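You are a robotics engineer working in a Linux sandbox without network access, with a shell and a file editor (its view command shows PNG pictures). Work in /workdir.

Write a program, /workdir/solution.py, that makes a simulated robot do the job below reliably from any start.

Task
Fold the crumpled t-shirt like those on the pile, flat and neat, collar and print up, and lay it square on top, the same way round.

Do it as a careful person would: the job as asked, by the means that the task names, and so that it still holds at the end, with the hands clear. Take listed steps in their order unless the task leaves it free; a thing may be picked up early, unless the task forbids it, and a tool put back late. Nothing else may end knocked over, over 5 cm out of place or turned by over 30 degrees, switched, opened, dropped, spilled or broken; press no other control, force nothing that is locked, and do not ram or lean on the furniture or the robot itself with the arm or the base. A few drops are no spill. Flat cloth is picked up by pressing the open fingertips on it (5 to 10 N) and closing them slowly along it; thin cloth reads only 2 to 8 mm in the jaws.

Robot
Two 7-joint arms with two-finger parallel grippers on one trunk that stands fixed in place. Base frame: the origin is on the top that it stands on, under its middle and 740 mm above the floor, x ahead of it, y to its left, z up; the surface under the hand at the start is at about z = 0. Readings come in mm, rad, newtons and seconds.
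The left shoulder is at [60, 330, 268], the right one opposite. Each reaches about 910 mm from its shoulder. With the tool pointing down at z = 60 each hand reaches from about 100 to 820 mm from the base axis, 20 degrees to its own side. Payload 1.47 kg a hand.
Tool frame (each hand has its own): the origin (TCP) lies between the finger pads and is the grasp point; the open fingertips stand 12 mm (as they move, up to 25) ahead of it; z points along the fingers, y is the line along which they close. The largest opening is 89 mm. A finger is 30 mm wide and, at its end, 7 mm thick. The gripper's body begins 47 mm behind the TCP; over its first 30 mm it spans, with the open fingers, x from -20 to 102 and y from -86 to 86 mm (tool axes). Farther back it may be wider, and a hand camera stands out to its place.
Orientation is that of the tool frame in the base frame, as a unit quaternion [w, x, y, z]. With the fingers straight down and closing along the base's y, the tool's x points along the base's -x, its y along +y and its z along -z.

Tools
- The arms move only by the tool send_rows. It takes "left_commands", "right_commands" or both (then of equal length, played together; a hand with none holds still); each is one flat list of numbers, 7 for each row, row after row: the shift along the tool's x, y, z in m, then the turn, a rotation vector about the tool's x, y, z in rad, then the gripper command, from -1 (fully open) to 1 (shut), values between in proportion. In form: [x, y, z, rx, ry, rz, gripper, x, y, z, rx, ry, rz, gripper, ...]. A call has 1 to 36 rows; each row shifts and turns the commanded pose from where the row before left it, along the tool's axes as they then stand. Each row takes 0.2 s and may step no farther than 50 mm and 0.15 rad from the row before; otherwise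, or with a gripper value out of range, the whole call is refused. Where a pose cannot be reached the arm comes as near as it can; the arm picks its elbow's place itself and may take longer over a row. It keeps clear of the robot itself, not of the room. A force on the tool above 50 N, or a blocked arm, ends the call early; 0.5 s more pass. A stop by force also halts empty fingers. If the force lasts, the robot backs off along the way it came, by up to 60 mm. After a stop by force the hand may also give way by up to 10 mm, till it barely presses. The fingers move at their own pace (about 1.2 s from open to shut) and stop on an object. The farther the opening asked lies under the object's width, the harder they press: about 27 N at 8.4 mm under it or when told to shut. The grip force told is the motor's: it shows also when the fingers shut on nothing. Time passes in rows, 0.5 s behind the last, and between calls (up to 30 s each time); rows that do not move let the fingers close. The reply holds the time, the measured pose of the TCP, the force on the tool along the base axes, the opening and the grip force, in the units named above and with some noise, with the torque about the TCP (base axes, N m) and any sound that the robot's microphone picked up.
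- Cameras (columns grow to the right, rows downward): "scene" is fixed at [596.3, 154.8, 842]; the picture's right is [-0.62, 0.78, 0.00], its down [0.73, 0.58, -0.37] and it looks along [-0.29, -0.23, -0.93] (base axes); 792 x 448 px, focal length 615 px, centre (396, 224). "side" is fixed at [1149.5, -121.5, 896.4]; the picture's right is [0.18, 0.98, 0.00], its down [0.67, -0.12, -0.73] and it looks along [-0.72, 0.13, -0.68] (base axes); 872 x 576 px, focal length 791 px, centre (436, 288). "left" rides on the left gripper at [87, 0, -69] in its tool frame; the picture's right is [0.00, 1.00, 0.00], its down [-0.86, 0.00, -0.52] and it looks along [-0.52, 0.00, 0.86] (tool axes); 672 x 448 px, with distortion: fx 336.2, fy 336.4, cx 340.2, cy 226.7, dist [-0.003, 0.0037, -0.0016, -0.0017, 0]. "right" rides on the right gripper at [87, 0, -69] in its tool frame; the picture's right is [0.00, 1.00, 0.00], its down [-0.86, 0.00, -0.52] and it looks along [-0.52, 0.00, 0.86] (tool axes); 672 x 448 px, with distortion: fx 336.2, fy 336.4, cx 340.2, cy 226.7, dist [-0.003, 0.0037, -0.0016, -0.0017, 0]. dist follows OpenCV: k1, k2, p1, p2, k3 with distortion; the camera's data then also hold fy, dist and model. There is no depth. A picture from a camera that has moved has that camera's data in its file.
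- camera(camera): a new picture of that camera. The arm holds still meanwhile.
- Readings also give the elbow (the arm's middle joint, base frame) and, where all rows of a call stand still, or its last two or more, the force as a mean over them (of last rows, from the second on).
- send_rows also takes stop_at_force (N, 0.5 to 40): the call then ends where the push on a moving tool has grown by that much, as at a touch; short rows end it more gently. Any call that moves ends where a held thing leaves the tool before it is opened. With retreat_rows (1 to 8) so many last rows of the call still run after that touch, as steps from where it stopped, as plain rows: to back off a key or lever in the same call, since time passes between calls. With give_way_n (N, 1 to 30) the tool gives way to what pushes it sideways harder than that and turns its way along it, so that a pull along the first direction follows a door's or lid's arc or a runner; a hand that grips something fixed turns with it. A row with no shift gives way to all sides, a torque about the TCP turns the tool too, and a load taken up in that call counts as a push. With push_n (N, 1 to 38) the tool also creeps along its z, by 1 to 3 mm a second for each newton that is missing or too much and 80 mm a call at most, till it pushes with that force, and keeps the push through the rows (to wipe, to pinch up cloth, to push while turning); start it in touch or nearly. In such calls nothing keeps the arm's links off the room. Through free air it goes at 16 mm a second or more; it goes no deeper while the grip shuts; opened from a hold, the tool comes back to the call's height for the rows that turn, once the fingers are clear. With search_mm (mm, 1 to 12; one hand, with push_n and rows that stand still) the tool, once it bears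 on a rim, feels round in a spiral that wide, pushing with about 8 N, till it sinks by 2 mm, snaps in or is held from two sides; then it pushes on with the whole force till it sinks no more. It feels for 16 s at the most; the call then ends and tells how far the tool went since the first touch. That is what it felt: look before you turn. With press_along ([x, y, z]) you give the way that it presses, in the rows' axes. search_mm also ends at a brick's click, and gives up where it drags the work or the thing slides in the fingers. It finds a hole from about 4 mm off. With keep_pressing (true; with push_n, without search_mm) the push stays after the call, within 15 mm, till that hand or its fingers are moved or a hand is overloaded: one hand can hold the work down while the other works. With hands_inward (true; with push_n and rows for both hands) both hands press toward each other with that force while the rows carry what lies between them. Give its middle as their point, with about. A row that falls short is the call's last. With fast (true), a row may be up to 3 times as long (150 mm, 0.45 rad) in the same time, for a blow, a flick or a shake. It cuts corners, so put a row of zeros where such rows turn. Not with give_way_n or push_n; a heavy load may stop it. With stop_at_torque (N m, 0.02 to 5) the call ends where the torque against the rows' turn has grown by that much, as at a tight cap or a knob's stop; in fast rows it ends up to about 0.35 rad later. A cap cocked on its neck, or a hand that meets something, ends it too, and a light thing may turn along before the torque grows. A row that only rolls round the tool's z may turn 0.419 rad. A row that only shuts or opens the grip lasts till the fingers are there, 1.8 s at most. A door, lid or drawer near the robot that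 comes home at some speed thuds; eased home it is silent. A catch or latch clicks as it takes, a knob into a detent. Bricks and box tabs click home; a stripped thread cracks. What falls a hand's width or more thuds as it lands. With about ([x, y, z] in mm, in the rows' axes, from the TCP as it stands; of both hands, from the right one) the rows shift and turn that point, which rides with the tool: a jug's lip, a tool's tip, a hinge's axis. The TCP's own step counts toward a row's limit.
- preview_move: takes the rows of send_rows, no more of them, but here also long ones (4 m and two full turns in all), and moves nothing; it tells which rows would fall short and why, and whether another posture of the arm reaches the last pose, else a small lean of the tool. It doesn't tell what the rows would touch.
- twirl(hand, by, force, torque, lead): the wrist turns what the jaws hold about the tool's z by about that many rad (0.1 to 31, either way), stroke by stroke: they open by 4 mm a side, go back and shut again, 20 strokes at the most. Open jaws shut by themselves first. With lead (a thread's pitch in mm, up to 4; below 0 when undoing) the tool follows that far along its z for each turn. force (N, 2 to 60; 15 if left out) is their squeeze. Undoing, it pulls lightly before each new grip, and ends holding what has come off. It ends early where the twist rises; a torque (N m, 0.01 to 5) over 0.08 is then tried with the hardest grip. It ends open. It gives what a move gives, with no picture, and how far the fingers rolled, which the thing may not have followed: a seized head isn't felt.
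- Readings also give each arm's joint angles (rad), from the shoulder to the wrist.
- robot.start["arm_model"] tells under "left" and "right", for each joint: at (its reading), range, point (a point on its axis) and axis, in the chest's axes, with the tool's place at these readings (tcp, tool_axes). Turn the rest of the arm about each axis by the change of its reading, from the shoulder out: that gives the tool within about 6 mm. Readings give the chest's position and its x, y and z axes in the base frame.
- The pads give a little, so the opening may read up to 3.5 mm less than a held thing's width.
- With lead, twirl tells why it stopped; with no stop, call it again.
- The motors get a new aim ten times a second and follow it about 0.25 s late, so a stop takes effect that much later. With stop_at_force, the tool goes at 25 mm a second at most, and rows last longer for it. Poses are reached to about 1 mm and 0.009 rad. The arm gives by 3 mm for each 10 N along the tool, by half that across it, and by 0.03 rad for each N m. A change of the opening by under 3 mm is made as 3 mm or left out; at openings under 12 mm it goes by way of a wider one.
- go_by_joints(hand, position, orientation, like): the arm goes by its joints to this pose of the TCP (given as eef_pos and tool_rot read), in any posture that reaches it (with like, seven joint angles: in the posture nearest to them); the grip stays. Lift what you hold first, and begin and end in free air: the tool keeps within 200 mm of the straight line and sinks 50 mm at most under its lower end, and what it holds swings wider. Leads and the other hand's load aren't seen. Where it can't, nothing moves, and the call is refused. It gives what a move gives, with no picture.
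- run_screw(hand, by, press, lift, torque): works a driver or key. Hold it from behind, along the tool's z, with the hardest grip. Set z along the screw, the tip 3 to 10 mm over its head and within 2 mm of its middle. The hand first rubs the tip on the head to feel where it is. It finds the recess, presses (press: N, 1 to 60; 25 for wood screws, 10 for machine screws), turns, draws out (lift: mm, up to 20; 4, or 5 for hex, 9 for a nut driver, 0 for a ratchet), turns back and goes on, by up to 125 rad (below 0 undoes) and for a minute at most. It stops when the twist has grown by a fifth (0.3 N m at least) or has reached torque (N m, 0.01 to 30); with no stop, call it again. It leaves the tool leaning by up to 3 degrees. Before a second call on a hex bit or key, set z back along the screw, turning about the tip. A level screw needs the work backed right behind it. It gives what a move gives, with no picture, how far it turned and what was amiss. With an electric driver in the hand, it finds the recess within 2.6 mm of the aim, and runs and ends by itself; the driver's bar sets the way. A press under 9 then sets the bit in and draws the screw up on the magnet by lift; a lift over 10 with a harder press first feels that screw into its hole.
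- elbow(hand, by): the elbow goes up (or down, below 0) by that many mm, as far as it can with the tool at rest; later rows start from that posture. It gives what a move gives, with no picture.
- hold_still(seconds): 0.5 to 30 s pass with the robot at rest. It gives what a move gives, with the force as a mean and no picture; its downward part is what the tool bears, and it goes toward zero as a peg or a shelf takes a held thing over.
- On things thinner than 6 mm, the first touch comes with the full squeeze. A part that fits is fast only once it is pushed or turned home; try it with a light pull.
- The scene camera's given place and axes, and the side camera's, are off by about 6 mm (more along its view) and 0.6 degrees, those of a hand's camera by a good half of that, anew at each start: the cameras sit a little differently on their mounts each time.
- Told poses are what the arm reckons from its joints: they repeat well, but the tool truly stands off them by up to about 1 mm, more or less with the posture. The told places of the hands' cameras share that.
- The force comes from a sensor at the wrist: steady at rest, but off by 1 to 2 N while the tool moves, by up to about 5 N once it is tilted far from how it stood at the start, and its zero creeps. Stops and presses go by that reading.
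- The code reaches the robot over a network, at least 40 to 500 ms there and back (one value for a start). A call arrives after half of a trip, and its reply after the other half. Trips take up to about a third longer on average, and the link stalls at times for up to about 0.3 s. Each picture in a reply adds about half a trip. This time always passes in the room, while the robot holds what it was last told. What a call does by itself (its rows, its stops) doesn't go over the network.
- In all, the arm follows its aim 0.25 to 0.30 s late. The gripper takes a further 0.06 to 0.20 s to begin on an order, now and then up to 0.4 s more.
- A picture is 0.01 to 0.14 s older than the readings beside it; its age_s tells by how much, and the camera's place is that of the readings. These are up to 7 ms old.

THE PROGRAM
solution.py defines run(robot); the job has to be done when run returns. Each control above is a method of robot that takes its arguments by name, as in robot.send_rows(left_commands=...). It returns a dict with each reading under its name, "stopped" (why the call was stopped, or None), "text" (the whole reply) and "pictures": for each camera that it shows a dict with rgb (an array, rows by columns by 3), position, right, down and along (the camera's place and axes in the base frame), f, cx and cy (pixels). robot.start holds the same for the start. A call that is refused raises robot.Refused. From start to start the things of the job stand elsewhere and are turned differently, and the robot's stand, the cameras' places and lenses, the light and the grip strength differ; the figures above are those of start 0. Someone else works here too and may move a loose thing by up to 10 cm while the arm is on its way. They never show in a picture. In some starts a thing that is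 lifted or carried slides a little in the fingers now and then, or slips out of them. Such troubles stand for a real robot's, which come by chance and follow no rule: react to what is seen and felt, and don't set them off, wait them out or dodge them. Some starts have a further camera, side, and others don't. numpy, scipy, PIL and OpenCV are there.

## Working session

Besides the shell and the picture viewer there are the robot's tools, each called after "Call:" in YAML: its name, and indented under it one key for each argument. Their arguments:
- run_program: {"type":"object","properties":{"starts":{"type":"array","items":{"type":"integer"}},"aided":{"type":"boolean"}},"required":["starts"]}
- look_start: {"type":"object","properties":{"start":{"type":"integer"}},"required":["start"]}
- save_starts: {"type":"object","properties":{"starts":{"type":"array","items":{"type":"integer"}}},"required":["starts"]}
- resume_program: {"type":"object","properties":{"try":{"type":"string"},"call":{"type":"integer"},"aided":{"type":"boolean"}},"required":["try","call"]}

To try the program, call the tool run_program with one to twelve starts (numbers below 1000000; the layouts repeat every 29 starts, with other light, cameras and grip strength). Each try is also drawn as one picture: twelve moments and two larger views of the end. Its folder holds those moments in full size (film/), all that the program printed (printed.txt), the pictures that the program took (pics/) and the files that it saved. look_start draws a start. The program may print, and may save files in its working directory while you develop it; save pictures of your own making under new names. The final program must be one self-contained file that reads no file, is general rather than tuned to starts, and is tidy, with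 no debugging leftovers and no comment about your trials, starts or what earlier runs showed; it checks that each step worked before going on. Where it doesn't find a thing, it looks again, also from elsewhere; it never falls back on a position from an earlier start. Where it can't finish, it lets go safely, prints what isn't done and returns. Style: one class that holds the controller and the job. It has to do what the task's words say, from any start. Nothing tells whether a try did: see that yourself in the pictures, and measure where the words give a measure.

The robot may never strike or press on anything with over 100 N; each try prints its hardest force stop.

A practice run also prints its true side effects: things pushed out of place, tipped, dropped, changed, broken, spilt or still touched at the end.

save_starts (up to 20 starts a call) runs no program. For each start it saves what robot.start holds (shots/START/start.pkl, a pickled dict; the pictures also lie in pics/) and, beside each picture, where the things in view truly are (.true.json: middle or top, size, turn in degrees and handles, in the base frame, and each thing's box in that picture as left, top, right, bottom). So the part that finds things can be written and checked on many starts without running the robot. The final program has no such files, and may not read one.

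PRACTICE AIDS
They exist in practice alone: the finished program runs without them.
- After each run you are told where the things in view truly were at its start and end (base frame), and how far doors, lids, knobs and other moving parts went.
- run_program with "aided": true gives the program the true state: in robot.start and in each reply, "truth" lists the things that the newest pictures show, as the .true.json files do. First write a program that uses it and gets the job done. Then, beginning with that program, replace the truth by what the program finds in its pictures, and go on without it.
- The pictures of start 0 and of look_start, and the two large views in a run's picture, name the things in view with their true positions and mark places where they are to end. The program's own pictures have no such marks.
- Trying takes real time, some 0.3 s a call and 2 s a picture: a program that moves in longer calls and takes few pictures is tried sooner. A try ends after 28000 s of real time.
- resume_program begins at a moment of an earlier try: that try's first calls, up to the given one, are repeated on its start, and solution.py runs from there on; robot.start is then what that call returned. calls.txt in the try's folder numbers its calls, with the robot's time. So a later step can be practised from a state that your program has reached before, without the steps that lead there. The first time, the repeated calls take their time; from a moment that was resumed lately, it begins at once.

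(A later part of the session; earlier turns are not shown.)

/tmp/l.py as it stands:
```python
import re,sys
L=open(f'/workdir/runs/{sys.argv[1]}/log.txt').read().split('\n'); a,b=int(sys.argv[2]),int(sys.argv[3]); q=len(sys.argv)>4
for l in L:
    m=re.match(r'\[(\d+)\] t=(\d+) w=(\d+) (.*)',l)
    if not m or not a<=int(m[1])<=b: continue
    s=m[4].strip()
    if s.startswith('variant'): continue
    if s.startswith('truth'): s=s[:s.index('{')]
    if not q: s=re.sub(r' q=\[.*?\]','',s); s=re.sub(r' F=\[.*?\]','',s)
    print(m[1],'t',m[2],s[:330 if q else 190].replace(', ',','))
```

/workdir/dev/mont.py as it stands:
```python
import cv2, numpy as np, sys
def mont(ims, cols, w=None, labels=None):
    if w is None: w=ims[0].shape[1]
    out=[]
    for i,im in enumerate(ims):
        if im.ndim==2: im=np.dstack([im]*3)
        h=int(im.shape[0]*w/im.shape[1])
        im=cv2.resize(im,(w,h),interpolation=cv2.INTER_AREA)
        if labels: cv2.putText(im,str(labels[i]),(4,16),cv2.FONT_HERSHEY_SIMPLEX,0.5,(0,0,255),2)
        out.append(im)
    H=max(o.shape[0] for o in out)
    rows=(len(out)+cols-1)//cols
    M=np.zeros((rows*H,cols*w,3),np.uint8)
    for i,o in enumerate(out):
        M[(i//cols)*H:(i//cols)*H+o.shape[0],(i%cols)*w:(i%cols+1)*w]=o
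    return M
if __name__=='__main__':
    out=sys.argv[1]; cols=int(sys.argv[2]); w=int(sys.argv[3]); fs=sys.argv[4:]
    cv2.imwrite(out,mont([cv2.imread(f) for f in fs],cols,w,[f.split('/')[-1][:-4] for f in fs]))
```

```bash
cd /workdir; python3 /tmp/h.py 021 | grep -v "=====" | cut -c1-150; cat dev/show.py
```

```text
runs/021_start1/log.txt
   [8] t=16 pinch r 231,-74 S2:34/H1:84
   [14] t=40 pinch l 403,169 H0:32/S3:181
   [20] t=61   HANG l H0:28/H1:419 w=5.0 r S2:37/N:336 w=4.3 span 705 z 567 266 571 131 257
   [29] t=79 pinch l 310,178 S3:62/H0:109
   [31] t=91 w=1231 FAILED the arms would meet
   [42] t=120 pinch r 291,261 S2:25/N:185
   [48] t=138   HANG l S3:64/H1:298 w=2.9 r S2:19/N:219 w=4.3 span 443 z 250 273 548 520 428
   [54] t=151 pinch r 349,214 H0:116/H1:142
   [56] t=164 w=2493 FAILED the arms would meet
   [68] t=194 pinch r 246,251 N:36/S2:87
   [74] t=212   HANG l H1:306/H0:324 w=2.9 r N:28/S2:219 w=7.2 span 452 z 251 282 398 298 559
   [80] t=224 pinch r 395,46 S3:55/S2:68
   [86] t=244   HANG l H1:305/H0:322 w=2.5 r N:19/S2:229 w=5.8 span 432 z 256 292 378 285 563
   [95] t=262 pinch l 431,123 H0:36/H1:99
   [101] t=270 w=4220 FAILED a hand fell short of its goal
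   [113] t=295 pinch l 287,29 H1:74/H0:110
   [119] t=323   HANG l H0:101/H1:206 w=2.9 r N:24/S2:234 w=5.0 span 614 z 486 534 350 343 564
runs/021_start5/log.txt
   [8] t=12 pinch l 463,-109 S2:41/H1:78
   [17] t=38 pinch r 324,241 S3:22/H0:72
   [23] t=56   HANG l S2:53/H1:256 w=4.8 r S3:16/H1:329 w=4.0 span 444 z 273 377 573 553 329
   [29] t=67 pinch r 390,-3 N:25/H0:40
   [35] t=82   HANG l S2:53/H1:291 w=4.4 r H0:37/S2:298 w=6.8 span 339 z 563 281 560 145 243
   [41] t=93 pinch l 287,-110 S3:46/H1:121
   [47] t=110   HANG l S3:63/N:305 w=4.0 r H0:36/H1:375 w=6.4 span 391 z 560 209 32 511 262
   [53] t=121 pinch r 253,91 S2:56/N:177
   [59] t=142   HANG l S3:57/N:291 w=4.0 r S2:74/N:283 w=6.0 span 515 z 122 126 493 539 440
   [70] t=158 w=2585 FAILED the hem doesn't lie flat
   [82] t=173 pinch l 551,42 S3:115/N:196
   [91] t=199 pinch r 266,65 S2:11/H1:69
   [97] t=220   HANG l S3:177/H0:294 w=3.6 r H1:114/H0:391 w=3.2 span 457 z 321 453 138 401 198
   [103] t=231 pinch r 333,69 N:71/S3:169
   [109] t=247   HANG l S3:159/H0:289 w=4.0 r N:57/S2:255 w=4.4 span 400 z 288 53 315 423 530
   [115] t=257 pinch l 228,44 H1:28/S3:211
   [121] t=276   HANG l H1:21/H0:412 w=2.8 r N:50/S2:229 w=4.4 span 610 z 163 564 414 199 553
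   [130] t=290 pinch r 411,212 H0:33/S2:305
   [136] t=307   HANG l H1:21/H0:424 w=2.8 r H0:23/H1:445 w=2.8 span 430 z 548 562 94 49 2
   [142] t=318 pinch l 165,-138 N:125/S3:130
   [148] t=333   HANG l N:118/S3:235 w=5.2 r H0:20/H1:448 w=2.8 span 512 z 555 122 150 345 460
runs/021_start7/log.txt
   [8] t=14 pinch r 246,-11 S2:32/H1:87
   [14] t=38 pinch l 399,113 H0:42/S3:137
   [20] t=58   HANG l H0:41/H1:390 w=5.5 r S2:27/N:347 w=4.0 span 700 z 554 286 561 117 249
   [26] t=68 pinch l 339,186 S3:42/H0:119
   [32] t=87   HANG l S3:33/N:323 w=3.6 r S2:26/N:347 w=4.0 span 624 z 65 78 560 544 446
   [38] t=97 pinch r 244,166 H0:152/N:224
   [44] t=116   HANG l S3:34/N:273 w=3.6 r H0:152/H1:283 w=3.6 span 555 z 434 293 1 549 298
   [50] t=126 pinch l 247,90 S2:16/S3:276
   [56] t=146   HANG l S2:14/N:333 w=7.9 r H0:142/H1:275 w=4.0 span 594 z 511 340 561 77 238
   [62] t=157 pinch r 304,16 S3:48/H0:111
   [68] t=177   HANG l S2:13/N:335 w=7.9 r S3:37/N:329 w=4.0 span 603 z 66 101 562 559 427
   [77] t=192 pinch l 235,-23 H0:99/N:184
   [83] t=210   HANG l H0:84/H1:353 w=4.0 r S3:36/N:255 w=4.0 span 517 z 486 216 6 558 313
   [89] t=221 pinch r 230,4 S2:27/S3:179
   [100] t=255 pinch r 324,41 N:50/S2:125
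   [106] t=271   HANG l H0:81/H1:364 w=3.6 r N:85/S3:221 w=6.5 span 564 z 492 202 136 358 482
   [112] t=282 pinch r 355,-154 S2:35/S3:79
   [118] t=303   HANG l H0:84/H1:360 w=4.0 r S2:28/N:353 w=4.0 span 675 z 497 284 557 103 243
   [127] t=318 pinch l 370,143 H1:92/S3:92
   [129] t=325 w=4742 FAILED the arms would meet
runs/021_start9/log.txt
   [8] t=16 pinch r 417,41 S2:40/H1:79
   [14] t=37 pinch l 419,125 H0:37/S3:99
   [20] t=59   HANG l H0:33/H1:405 w=4.4 r S2:28/N:334 w=4.4 span 696 z 564 280 560 124 253
   [26] t=73 pinch l 364,155 S3:28/H1:160
   [32] t=99   HANG l S3:25/N:344 w=4.4 r S2:27/N:335 w=4.4 span 615 z 77 87 561 564 422
   [43] t=120 pinch r 397,-158 H1:42/S2:168 l 339,267 H0:45/S3:207
   [49] t=151   HANG l H0:33/H1:421 w=3.6 r H1:14/H0:413 w=3.6 span 414 z 705 688 213 201 81
   [52] t=155 PRINTS [[(460, 1), '3.0deg']]
runs/021_start11/log.txt
   [8] t=13 pinch r 442,47 S2:29/H1:91
   [14] t=33 pinch l 427,190 H0:40/S3:169
   [20] t=51   HANG l H0:34/H1:393 w=3.6 r S2:16/N:338 w=4.4 span 704 z 574 283 558 115 253
   [31] t=66 w=759 FAILED the hem doesn't lie flat
   [43] t=78 pinch r 337,-205 S2:12/N:119
   [49] t=97 pinch l 385,2 S3:20/H1:74
   [55] t=114   HANG l S3:26/N:269 w=5.2 r S2:17/N:301 w=5.7 span 535 z 86 122 568 553 470
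   [61] t=124 pinch l 283,124 H0:185/N:202
   [67] t=143   HANG l H0:169/H1:271 w=4.4 r S2:17/N:288 w=5.7 span 595 z 404 349 568 70 283
   [73] t=153 pinch r 276,140 S3:25/H1:201
   [79] t=173   HANG l H0:174/H1:238 w=4.4 r S3:18/N:351 w=3.9 span 572 z 404 434 6 571 220
   [85] t=183 pinch l 262,85 S2:55/N:256
   [91] t=201   HANG l S2:78/N:249 w=5.7 r S3:18/N:358 w=3.9 span 551 z 74 45 491 572 441
   [102] t=217 pinch r 281,-103 H0:30/S3:118 l 281,313 H1:38/N:264
   [109] t=247   HANG l H1:37/H0:401 w=3.1 r H0:28/H1:416 w=2.9 span 402 z 680 683 193 178 74
   [112] t=251 PRINTS []
   [114] t=257   HANG l H1:35/H0:364 w=3.1 r H0:32/H1:388 w=2.9 span 361 z 660 678 184 174 63
   [120] t=270 pinch l 180,52 H0:22/S3:190 r 537,166 H1:46/N:305
   [126] t=295   HANG l H0:60/H1:323 w=3.6 r H1:76/H0:323 w=2.3 span 379 z 671 665 216 270 130
   [129] t=298 PRINTS []
   [129] t=298 w=4320 FAILED the shirt doesn't come to lie with its print up
   [138] t=318 pinch r 340,56 S2:14/N:46
   [144] t=334   HANG l H0:61/S3:422 w=3.1 r S2:11/N:33 w=6.0 span 600 z 574 186 558 312 539
runs/021_start12/log.txt
   [8] t=15 pinch r 303,67 S2:36/H1:84
   [14] t=36 pinch l 422,82 H0:29/S3:138
   [20] t=60   HANG l H0:26/H1:420 w=6.4 r S2:37/N:329 w=4.4 span 702 z 561 264 570 143 269
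   [26] t=71 pinch l 330,232 S3:25/H1:129
   [32] t=90   HANG l S3:17/N:337 w=3.9 r S2:37/N:343 w=4.4 span 617 z 81 89 569 563 423
   [43] t=108 pinch r 290,-88 H1:36/S2:115 l 305,338 H0:45/S3:218
   [50] t=138   HANG l H0:39/H1:417 w=3.2 r H1:33/H0:413 w=3.2 span 407 z 682 676 165 191 59
   [53] t=142 PRINTS [[(440, 157), '-11.1deg']]
runs/021_start13/log.txt
   [11] t=20 pinch l 577,8 S2:36/H1:88
   [17] t=41 pinch r 421,-172 H0:37/S3:122
   [23] t=60   HANG l S2:26/N:334 w=4.4 r H0:37/H1:415 w=3.6 span 700 z 572 278 547 119 250
   [29] t=73 pinch r 404,-136 S3:11/H1:106
   [35] t=93   HANG l S2:26/N:333 w=4.4 r S3:7/N:359 w=3.6 span 621 z 81 101 548 572 413
   [46] t=112 pinch r 369,-234 H0:47/S3:214 l 392,202 H1:37/S2:189
   [52] t=136   HANG l H1:27/H0:421 w=3.6 r H0:29/H1:422 w=3.6 span 420 z 696 695 203 202 84
   [55] t=140 PRINTS []
   [57] t=147   HANG l H1:30/H0:373 w=3.6 r H0:28/H1:364 w=3.6 span 360 z 686 662 180 186 62
   [59] t=156 w=1987 FAILED a hand fell short of its goal
   [60] t=156   HANG l H1:31/S2:235 w=3.6 r H0:30/S3:239 w=3.6 span 365 z 21 64 1 5 2
   [61] t=156   HANG l H1:31/S2:235 w=3.6 r H0:30/S3:239 w=3.6 span 365 z 21 64 1 5 2
   [69] t=177 pinch r 241,-194 S3:35/N:215
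   [75] t=200   HANG l H1:32/H0:432 w=3.2 r S3:26/N:310 w=3.6 span 708 z 257 541 141 549 284
   [86] t=222 pinch r 459,106 S2:23/H0:77
   [92] t=243   HANG l H1:32/H0:369 w=3.2 r S2:18/N:342 w=4.0 span 500 z 222 542 559 28 224
   [98] t=254 pinch l 491,-76 S3:30/N:258
   [104] t=276   HANG l S3:23/N:277 w=3.2 r S2:18/N:328 w=4.0 span 562 z 56 74 558 558 459
   [115] t=295 pinch l 343,200 H0:46/S3:180 r 460,-203 H1:33/S2:218
   [121] t=320   HANG l H0:37/H1:376 w=3.6 r H1:21/H0:364 w=3.6 span 397 z 708 692 182 204 83
   [124] t=324 PRINTS [[(469, 13), '-3.3deg']]
runs/021_start14/log.txt
   [8] t=15 pinch r 420,-212 S2:33/H1:87
   [14] t=37 pinch l 390,13 S3:50/H0:75
   [20] t=55   HANG l S3:52/N:316 w=8.4 r S2:21/N:335 w=4.1 span 541 z 195 108 560 520 384
   [26] t=67 pinch l 420,-95 H1:45/N:140
   [28] t=76 w=961 FAILED the arms would meet
   [37] t=96 pinch r 467,-118 S3:102/N:138
   [43] t=114   HANG l H1:35/H0:422 w=2.8 r S3:136/N:160 w=4.8 span 648 z 215 543 195 452 420
   [49] t=126 pinch r 434,-38 S2:23/H0:116
   [55] t=151   HANG l H1:32/H0:427 w=2.8 r S2:13/N:354 w=3.6 span 528 z 141 541 563 1 214
   [61] t=163 pinch l 285,-150 S3:71/N:234
   [63] t=170 w=2332 FAILED the arms would meet
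   [72] t=190 pinch r 379,-62 H1:34/S2:177
   [78] t=212   HANG l S3:71/N:230 w=5.2 r H1:116/S2:363 w=2.8 span 589 z 211 457 246 526 416
   [84] t=224 pinch r 447,-37 H0:34/S2:121
   [90] t=245   HANG l S3:77/N:253 w=5.2 r S2:105/N:248 w=3.2 span 467 z 75 10 462 501 476
   [101] t=262 pinch l 349,260 H0:34/S3:305 r 491,-130 H1:30/N:282
   [107] t=288   HANG l H0:43/H1:362 w=3.2 r H1:48/H0:375 w=4.1 span 403 z 725 673 222 178 92
   [110] t=292 PRINTS [[(455, -71), '-3.6deg']]
runs/021_start18/log.txt
   [8] t=16 pinch r 108,-70 N:31/H1:103
   [14] t=46 pinch l 240,122 H0:44/H1:59
   [18] t=67 w=717 FAILED the cloth left the right hand
   [27] t=85 pinch r 299,-12 N:62/S2:126
   [33] t=103   HANG l H0:27/H1:431 w=2.3 r N:56/S2:204 w=7.5 span 720 z 558 222 367 268 516
   [42] t=118 pinch r 440,171 H1:38/S3:205
   [48] t=137   HANG l H0:50/H1:422 w=2.0 r H1:45/H0:415 w=2.9 span 463 z 578 563 3 21 2
   [54] t=149 pinch l 402,-161 S2:8/N:139
   [60] t=170   HANG l S2:8/N:281 w=9.6 r H1:52/H0:409 w=2.3 span 462 z 163 544 561 1 289
   [66] t=181 pinch r 570,164 S3:23/N:246
   [72] t=201   HANG l S2:10/N:256 w=9.2 r S3:25/N:303 w=4.8 span 503 z 101 116 560 543 462
   [83] t=218 pinch l 422,299 H1:14/S2:120 r 291,-96 H0:42/S3:168
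   [89] t=245   HANG l H1:19/H0:384 w=4.0 r H0:31/H1:402 w=3.6 span 406 z 712 700 190 178 62
   [92] t=249 PRINTS []
   [94] t=255   HANG l H1:17/H0:333 w=3.6 r H0:32/H1:359 w=3.6 span 359 z 690 689 182 169 48
   [100] t=271 pinch l 165,64 H0:48/S3:248 r 520,164 H1:21/S2:216
   [106] t=294   HANG l H0:47/H1:420 w=5.2 r H1:16/H0:431 w=4.0 span 411 z 657 696 223 270 129
   [109] t=298 PRINTS [[(401, 106), '-8.2deg']]
   [115] t=309 w=4227 FAILED the shirt doesn't lie flat
   [127] t=324 pinch r 452,-130 S2:40/N:250
runs/021_start19/log.txt
   [8] t=15 pinch r 257,-153 S2:31/H1:88
   [14] t=38 pinch l 293,23 H0:40/S3:71
   [20] t=56   HANG l H0:41/S3:53 w=5.7 r S2:28/N:337 w=4.1 span 600 z 562 209 556 519 386
   [26] t=68 pinch l 520,479 S3:95/H0:135
   [32] t=89   HANG l S3:83/H0:116 w=3.5 r S2:28/N:342 w=4.1 span 601 z 476 307 557 522 465
   [38] t=102 pinch r 556,37 S2:42/N:223
   [44] t=124   HANG l S3:82/H0:112 w=3.5 r S2:17/N:238 w=3.2 span 520 z 495 263 557 539 503
   [50] t=137 pinch l 389,86 H1:89/H0:119
   [56] t=156   HANG l S3:107/N:176 w=5.1 r S2:24/N:237 w=3.2 span 377 z 32 30 552 480 491
   [62] t=170 pinch r 380,-224 H1:31/S2:253
   [68] t=194   HANG l S3:111/N:170 w=5.1 r H1:66/H0:435 w=2.7 span 613 z 193 508 216 466 407
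   [74] t=207 pinch l 504,481 S3:18/N:92
   [80] t=228   HANG l S3:43/N:56 w=4.9 r H1:65/H0:437 w=3.2 span 609 z 181 508 278 527 527
   [86] t=242 pinch r 382,105 H0:25/S2:132
   [96] t=272 pinch r 189,-7 H1:13/H0:150
   [102] t=291   HANG l S3:48/N:65 w=4.9 r H1:93/H0:306 w=5.1 span 525 z 268 474 254 528 508
   [108] t=304 pinch r 233,-123 H0:30/H1:127
   [114] t=326   HANG l S3:54/N:73 w=4.1 r H0:34/H1:363 w=3.5 span 514 z 564 204 154 524 519
runs/021_start20/log.txt
   [8] t=15 pinch r 193,-100 S2:40/H1:79
   [14] t=40 pinch l 252,101 H0:36/S3:137
   [20] t=64   HANG l H0:36/H1:421 w=3.6 r S2:51/N:338 w=3.6 span 705 z 568 273 555 114 249
   [26] t=74 pinch l 292,162 S3:134/H1:176
   [32] t=99   HANG l S3:119/N:225 w=2.5 r S2:52/N:357 w=3.6 span 561 z 33 75 555 465 496
   [43] t=117 w=1466 FAILED the hem doesn't lie flat
   [55] t=133 pinch l 593,123 S2:160/N:199
   [64] t=164 pinch r 247,54 H0:20/S3:22
   [70] t=183   HANG l S2:136/N:200 w=3.1 r S3:28/H1:227 w=3.9 span 480 z 322 351 447 554 448
   [76] t=195 pinch r 345,-29 H0:159/H1:160
   [82] t=216   HANG l S2:150/N:178 w=3.1 r H1:153/H0:185 w=3.6 span 455 z 381 429 436 164 494
   [91] t=231 pinch l 255,-47 S3:80/H1:115
   [97] t=253   HANG l H1:146/H0:283 w=3.6 r H0:154/H1:174 w=3.1 span 315 z 442 546 55 134 67
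   [103] t=266 pinch r 633,110 N:45/S2:73
   [109] t=290   HANG l H1:159/H0:246 w=3.6 r N:62/S2:218 w=4.8 span 467 z 328 412 365 295 503
   [120] t=309 pinch l 419,67 H0:154/H1:178 r 99,-112 S3:78/N:91
runs/021_start27/log.txt
   [8] t=13 pinch r 483,-3 S2:36/H1:85
   [14] t=32 pinch l 453,111 H0:26/S3:120
   [20] t=49   HANG l H0:34/S3:140 w=6.1 r S2:28/N:332 w=4.0 span 612 z 561 226 558 427 368
   [29] t=64 pinch l 490,66 H1:18/N:116
   [35] t=82   HANG l N:182/S3:265 w=4.0 r S2:28/N:325 w=4.0 span 370 z 144 131 556 300 406
   [44] t=97 pinch r 382,238 H0:34/H1:159
   [50] t=114   HANG l N:188/S3:270 w=3.1 r H1:147/H0:275 w=4.0 span 376 z 299 428 175 298 380
   [56] t=124 pinch l 347,176 S2:25/S3:174
   [62] t=143   HANG l S2:28/N:342 w=4.0 r H1:143/H0:270 w=4.0 span 522 z 310 425 558 1 227
   [68] t=153 pinch r 239,-29 S3:18/H1:323
   [74] t=175   HANG l S2:27/N:347 w=4.0 r S3:13/N:374 w=4.0 span 657 z 93 92 558 552 417
   [85] t=192 w=2914 FAILED the hem doesn't lie flat
   [97] t=204 pinch r 420,-246 S3:54/H0:128
   [103] t=226 pinch l 337,-22 S2:36/H1:37
   [109] t=248   HANG l S2:21/N:330 w=6.1 r S3:58/N:316 w=4.4 span 556 z 104 136 548 533 401
   [118] t=261 pinch l 330,-261 H0:51/S3:167
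   [124] t=280   HANG l H0:46/H1:412 w=4.0 r S3:55/N:296 w=4.4 span 451 z 532 158 1 530 293
   [130] t=290 pinch r 329,-84 S2:37/N:240
   [136] t=309   HANG l H0:48/H1:405 w=4.0 r S2:27/N:300 w=4.8 span 655 z 540 276 547 126 281
   [142] t=319 pinch l 448,101 S3:39/H1:84
import sys,re,glob,cv2,os
sys.path.insert(0,'/workdir/dev')
from mont import mont
# show.py out cols width kind(v|s|b) filter runs...
out,cols,w,kind,flt=sys.argv[1],int(sys.argv[2]),int(sys.argv[3]),sys.argv[4],sys.argv[5]
ims=[];labs=[]
for run in sys.argv[6:]:
    d=f'/workdir/runs/{run}'; items=[]
    tags=[(int(l[1:l.index(']')]),l.split('SIDE ')[1].strip()) for l in open(d+'/log.txt') if ' SIDE ' in l]
    fs=sorted(glob.glob(d+'/pics/*_side.png'))[-len(tags):] if tags else []
    if kind in 'sb': items+=[(k,t,f) for (k,t),f in zip(tags,fs)]
    if kind in 'vb': items+=[(int(os.path.basename(f)[1:4]),'v '+os.path.basename(f)[5:-4],f) for f in glob.glob(d+'/v*.jpg')]
    for k,t,f in sorted(items):
        if re.search(flt,t):
            im=cv2.imread(f); ims.append(cv2.resize(im,(700,int(700*im.shape[0]/im.shape[1])))); labs.append(f"{run.split('start')[1]}:{k} {t}")
cv2.imwrite(out,mont(ims,cols,w,labs))
```

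```bash
cd /workdir; python3 dev/show.py /tmp/a.png 5 390 v "take_below" 021_start7 021_start19 021_start20; python3 dev/show.py /tmp/b.png 5 390 v "take_below" 021_start11 021_start27 021_start1
```

```text
(no output)
```

View /tmp/a.png

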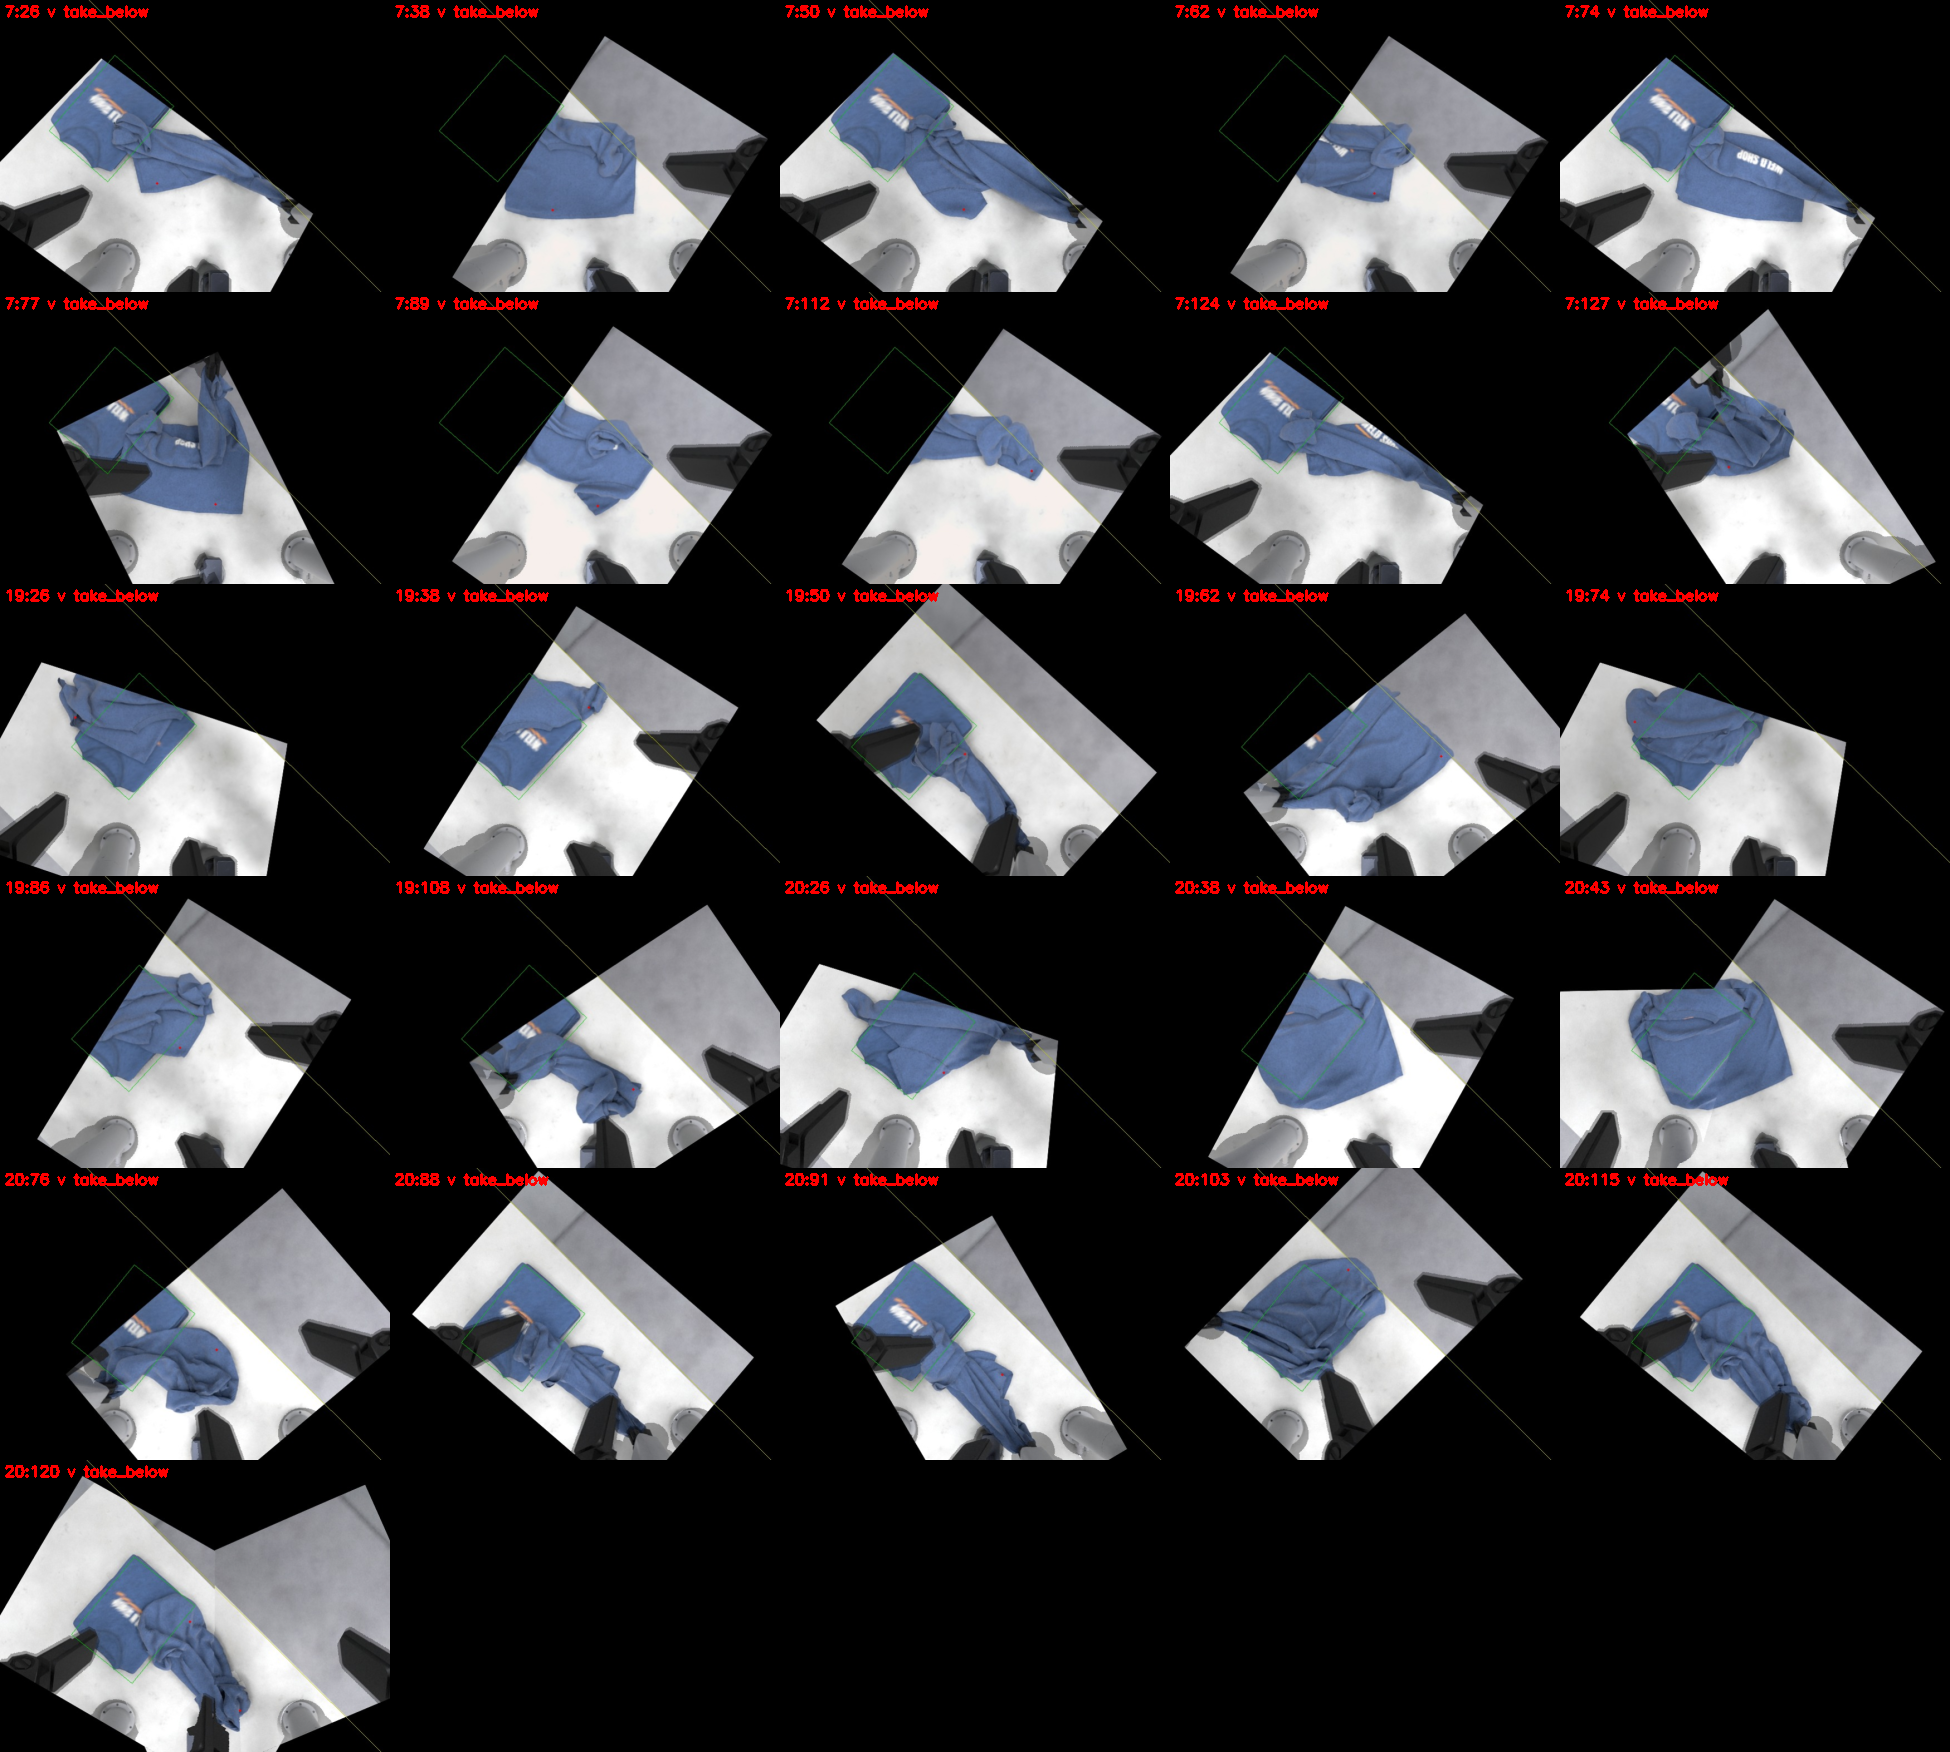

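```bash
cd /workdir; python3 /tmp/l.py 021_start13 55 61 | cut -c1-330; echo; python3 /tmp/l.py 021_start11 112 130 | cut -c1-300; echo; for x in "1 29 32" "1 55 57" "14 27 29" "14 62 64" "7 128 130" "1 95 101" "18 14 18"; do set -- $x; echo "-- $1"; python3 /tmp/l.py 021_start$1 $2 $3 | cut -c1-300; done
```

```text
55 t 140 truth [[347,-212,361],[347,215,362],[523,233,1],[493,-240,6]] [657,5,2] 
55 t 140 PRINTS []
55 t 140 ===== change_hands
55 t 140 PLAN [190.2,[(348,132),'92.0deg']]
55 t 140 PLAN [2.7,[(348,-126),'-104.0deg']]
56 t 147 send  |l [235,161,688,54,21,-21] w=3.6 |r [584,74,686,97,48,37] w=3.6
57 t 147 truth [[602,96,686],[235,175,662],[214,186,180],[606,70,186]] [389,107,62] 
57 t 147 SIDE change_hands hang
58 t 154 send  |l [182,-47,76,55,6,26] w=3.6 |r [532,-140,71,97,7,27] w=3.6
58 t 154 ! left hand out of reach,approached as far as the arm can: row 19 (row 19: the arm would meet the other arm; short by 9.0 mm and 0.017 rad)
59 t 156 send  |l [182,-47,76,55,6,26] w=3.6 |r [524,-166,28,97,7,27] w=3.6
59 t 156 ! left hand out of reach,approached as far as the arm can: row 1 (row 1: the arm would meet the other arm; short by 50.0 mm and 0.017 rad)
59 t 156 FAILED a hand fell short of its goal
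60 t 156 truth [[541,-142,21],[180,-19,64],[210,174,1],[612,55,5]] [382,104,2] 
60 t 156 SIDE change_hands failed
60 t 156 FAILED a hand fell short of its goal
61 t 156 truth [[541,-142,21],[180,-19,64],[210,174,1],[612,55,5]] [382,104,2] 
61 t 156 SIDE change_hands failed
61 t 156 ===== recover

112 t 251 truth [[279,-44,354],[366,365,344],[557,238,15],[421,-85,9]] [638,116,2] 
112 t 251 PRINTS []
112 t 251 ===== change_hands
112 t 251 PLAN [189.6,[(348,132),'92.0deg']]
112 t 251 PLAN [2.4,[(348,126),'104.0deg']]
113 t 257 send  |l [584,-74,689,-84,48,-37] w=3.1 |r [233,-160,690,-35,22,21] w=2.9
114 t 257 truth [[234,-171,660],[614,-88,678],[544,-100,184],[182,-154,174]] [434,-111,63] 
114 t 257 SIDE change_hands hang
115 t 264 send  |l [524,170,18,-85,7,-27] w=3.1 |r [171,83,21,-34,7,-27] w=2.9
116 t 265 send  |l [524,170,17,-85,7,-27] w=34.1 |r [171,84,21,-34,7,-27] w=33.5
116 t 265 GAP 1
117 t 267 send  |l [518,195,109,-84,4,-16] w=34.1 |r [165,108,113,-34,4,-16] w=33.5
118 t 270 send  |l [315,283,435,-11,24,-4] w=88.9 |r [281,-98,435,46,21,23] w=88.9
119 t 270 truth [[159,56,7],[552,209,2],[542,-130,-172],[179,-138,8]] [449,-126,5] 
120 t 270 truth [[159,56,7],[552,209,2],[542,-130,-172],[179,-138,8]] [449,-126,5] 
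120 t 270 HEM_CORNERS [(1,201),(25,-223)]
120 t 270 PINCH {'l': (180,52),'r': (537,166)} [194.0] {}
121 t 276 send  |l [180,48,18,-166,0,0] w=42.1 |r [538,164,15,14,0,0] w=42.4
122 t 284 send  |l [181,47,6,-166,0,-1] w=4.4 |r [540,165,4,14,0,0] w=2.9
123 t 289 send  |l [316,267,558,-13,0,0] w=3.6 |r [320,-89,554,43,1,1] w=2.3
124 t 291 send stopped in row 2 (right hand): the force on the tool changed by as muc |l [316,285,559,-13,1,0] w=3.9 |r [319,-106,555,43,1,2] w=2.3
124 t 291 STRETCH 391.1
125 t 295 send  |l [753,255,690,-26,67,-7] w=3.6 |r [675,-116,695,31,57,20] w=2.3
126 t 295 truth [[741,199,671],[724,-66,665],[647,-129,216],[660,186,270]] [704,98,130] 
126 t 295 SIDE lay_out hang
127 t 298 send  |l [338,342,372,-26,35,-8] w=3.6 |r [259,-29,372,30,44,-9] w=2.3
128 t 298 truth [[323,285,359],[300,20,338],[370,-66,1],[331,262,9]] [517,141,2] 
129 t 298 truth [[324,285,359],[300,20,338],[370,-66,1],[331,262,9]] [517,141,2] 
129 t 298 PRINTS []
129 t 298 FAILED the shirt doesn't come to lie with its print up
130 t 298 truth [[324,284,358],[300,21,338],[370,-66,1],[331,262,9]] [517,141,2] 
130 t 298 SIDE lay_out failed
130 t 298 ===== recover

-- 1
29 t 79 truth [[404,205,48],[436,177,1],[424,178,147],[280,232,1]] [395,6,35] 
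29 t 79 END [(310,178),-15.0]
29 t 79 PINCH {'l': (310,178)} [-15.0] {}
29 t 79 GAP -4
30 t 83 send  |l [308,179,15,-15,0,0] w=42.5 |r [443,209,142,55,0,0] w=4.3
31 t 91 send  |l [309,177,7,-15,0,0] w=2.9 |r [443,210,142,55,0,0] w=4.3
31 t 91 ===== take_below
31 t 91 GAP -43
31 t 91 FAILED the arms would meet
32 t 91 truth [[398,202,43],[436,177,1],[424,178,147],[274,223,1]] [396,14,34] 
32 t 91 SIDE take_below failed
32 t 91 ===== recover
-- 1
55 t 155 send  |l [590,215,119,-12,0,0] w=2.5 |r [349,215,16,-8,0,0] w=42.1
56 t 164 send  |l [590,215,119,-12,0,0] w=2.5 |r [350,218,9,-8,0,0] w=4.7
56 t 164 ===== take_below
56 t 164 GAP -40
56 t 164 FAILED the arms would meet
57 t 164 truth [[401,301,48],[452,300,41],[363,24,17],[546,262,116]] [426,58,6] 
57 t 164 SIDE take_below failed
57 t 164 ===== recover
-- 14
27 t 71 send  |l [421,-95,17,7,0,0] w=41.6 |r [683,-62,121,23,0,0] w=4.1
28 t 76 send  |l [422,-97,4,7,0,0] w=3.2 |r [683,-62,121,23,0,0] w=4.1
28 t 76 ===== take_below
28 t 76 GAP -27
28 t 76 FAILED the arms would meet
29 t 76 truth [[434,299,2],[390,-118,3],[667,-73,116],[527,82,36]] [530,-10,11] 
29 t 76 SIDE take_below failed
29 t 76 ===== recover
-- 14
62 t 167 send  |l [283,-151,17,0,0,0] w=42.0 |r [683,-61,122,23,0,0] w=3.6
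63 t 170 send  |l [284,-153,6,0,0,0] w=6.4 |r [683,-61,122,23,0,0] w=3.6
63 t 170 ===== take_below
63 t 170 GAP -32
63 t 170 FAILED the arms would meet
64 t 170 truth [[448,280,4],[543,97,14],[671,-66,121],[342,-116,1]] [484,-270,4] 
64 t 170 SIDE take_below failed
64 t 170 ===== recover
-- 7
128 t 321 send  |l [371,142,16,3,0,0] w=42.4 |r [526,156,142,46,0,0] w=4.0
129 t 325 send  |l [373,141,4,4,1,0] w=4.0 |r [526,156,142,46,0,0] w=4.0
129 t 325 ===== take_below
129 t 325 GAP -40
129 t 325 FAILED the arms would meet
130 t 325 truth [[407,281,57],[426,208,7],[514,132,135],[336,214,1]] [475,-75,28] 
130 t 325 SIDE take_below failed
130 t 325 ===== recover
-- 1
95 t 262 truth [[404,146,2],[529,107,2],[402,-99,3],[499,-9,9]] [526,5,137] 
95 t 262 END [(431,123),-5.5]
95 t 262 PINCH {'l': (431,123)} [-5.5] {}
95 t 262 GAP -1
96 t 265 send  |l [162,-41,368,-74,8,-30] w=42.1 |r [510,-8,139,35,0,0] w=5.0
96 t 265 ! left hand out of reach,approached as far as the arm can: row 1 (row 1: the arm would meet the other arm; short by 40.0 mm and 0.122 rad)
97 t 266 send  |l [162,-41,368,-74,8,-30] w=42.1 |r [510,-8,139,35,0,0] w=5.0
97 t 266 ! left hand out of reach,approached as far as the arm can: row 1 (row 1: the arm would meet the other arm; short by 50.0 mm and 0.157 rad)
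98 t 267 send  |l [162,-41,368,-74,8,-30] w=42.1 |r [510,-8,139,35,0,0] w=5.0
98 t 267 ! left hand out of reach,approached as far as the arm can: row 1 (row 1: the arm would meet the other arm; short by 50.0 mm and 0.157 rad)
99 t 268 send  |l [162,-41,368,-74,8,-30] w=42.1 |r [510,-8,139,35,0,0] w=5.0
99 t 268 ! left hand out of reach,approached as far as the arm can: row 1 (row 1: the arm would meet the other arm; short by 50.0 mm and 0.157 rad)
100 t 269 send  |l [162,-41,368,-74,8,-30] w=42.1 |r [510,-8,139,35,0,0] w=5.0
100 t 269 ! left hand out of reach,approached as far as the arm can: row 1 (row 1: the arm would meet the other arm; short by 50.0 mm and 0.157 rad)
101 t 270 send  |l [162,-41,368,-74,8,-30] w=42.1 |r [510,-8,139,35,0,0] w=5.0
101 t 270 ! left hand out of reach,approached as far as the arm can: row 1 (row 1: the arm would meet the other arm; short by 50.0 mm and 0.157 rad)
101 t 270 FAILED a hand fell short of its goal
-- 18
14 t 46 truth [[206,102,20],[213,73,20],[332,-153,75],[203,-211,22]] [285,-265,284] 
14 t 46 END [(240,122),-78.0]
14 t 46 PINCH {'l': (240,122)} [-78.0] {}
15 t 49 send  |l [239,122,18,-78,-2,8] w=42.0 |r [282,-263,348,16,0,0] w=2.9
16 t 58 send  |l [241,121,5,-78,-2,7] w=2.9 |r [282,-263,348,16,0,0] w=2.9
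16 t 58 ===== take_below
17 t 62 send  |l [331,345,558,4,0,0] w=2.3 |r [330,-148,560,34,0,0] w=2.9
18 t 67 send stopped in row 5 (right hand): the held thing left the tool; the comma |l [332,463,559,3,0,0] w=2.3 |r [330,-267,558,34,0,0] w=0.0
18 t 67 FAILED the cloth left the right hand
```

```bash
cd /workdir; python3 dev/show.py /tmp/a.png 4 480 b "change_hands|lay_out|halve" 021_start11 021_start18 021_start13
```

```text
(no output)
```

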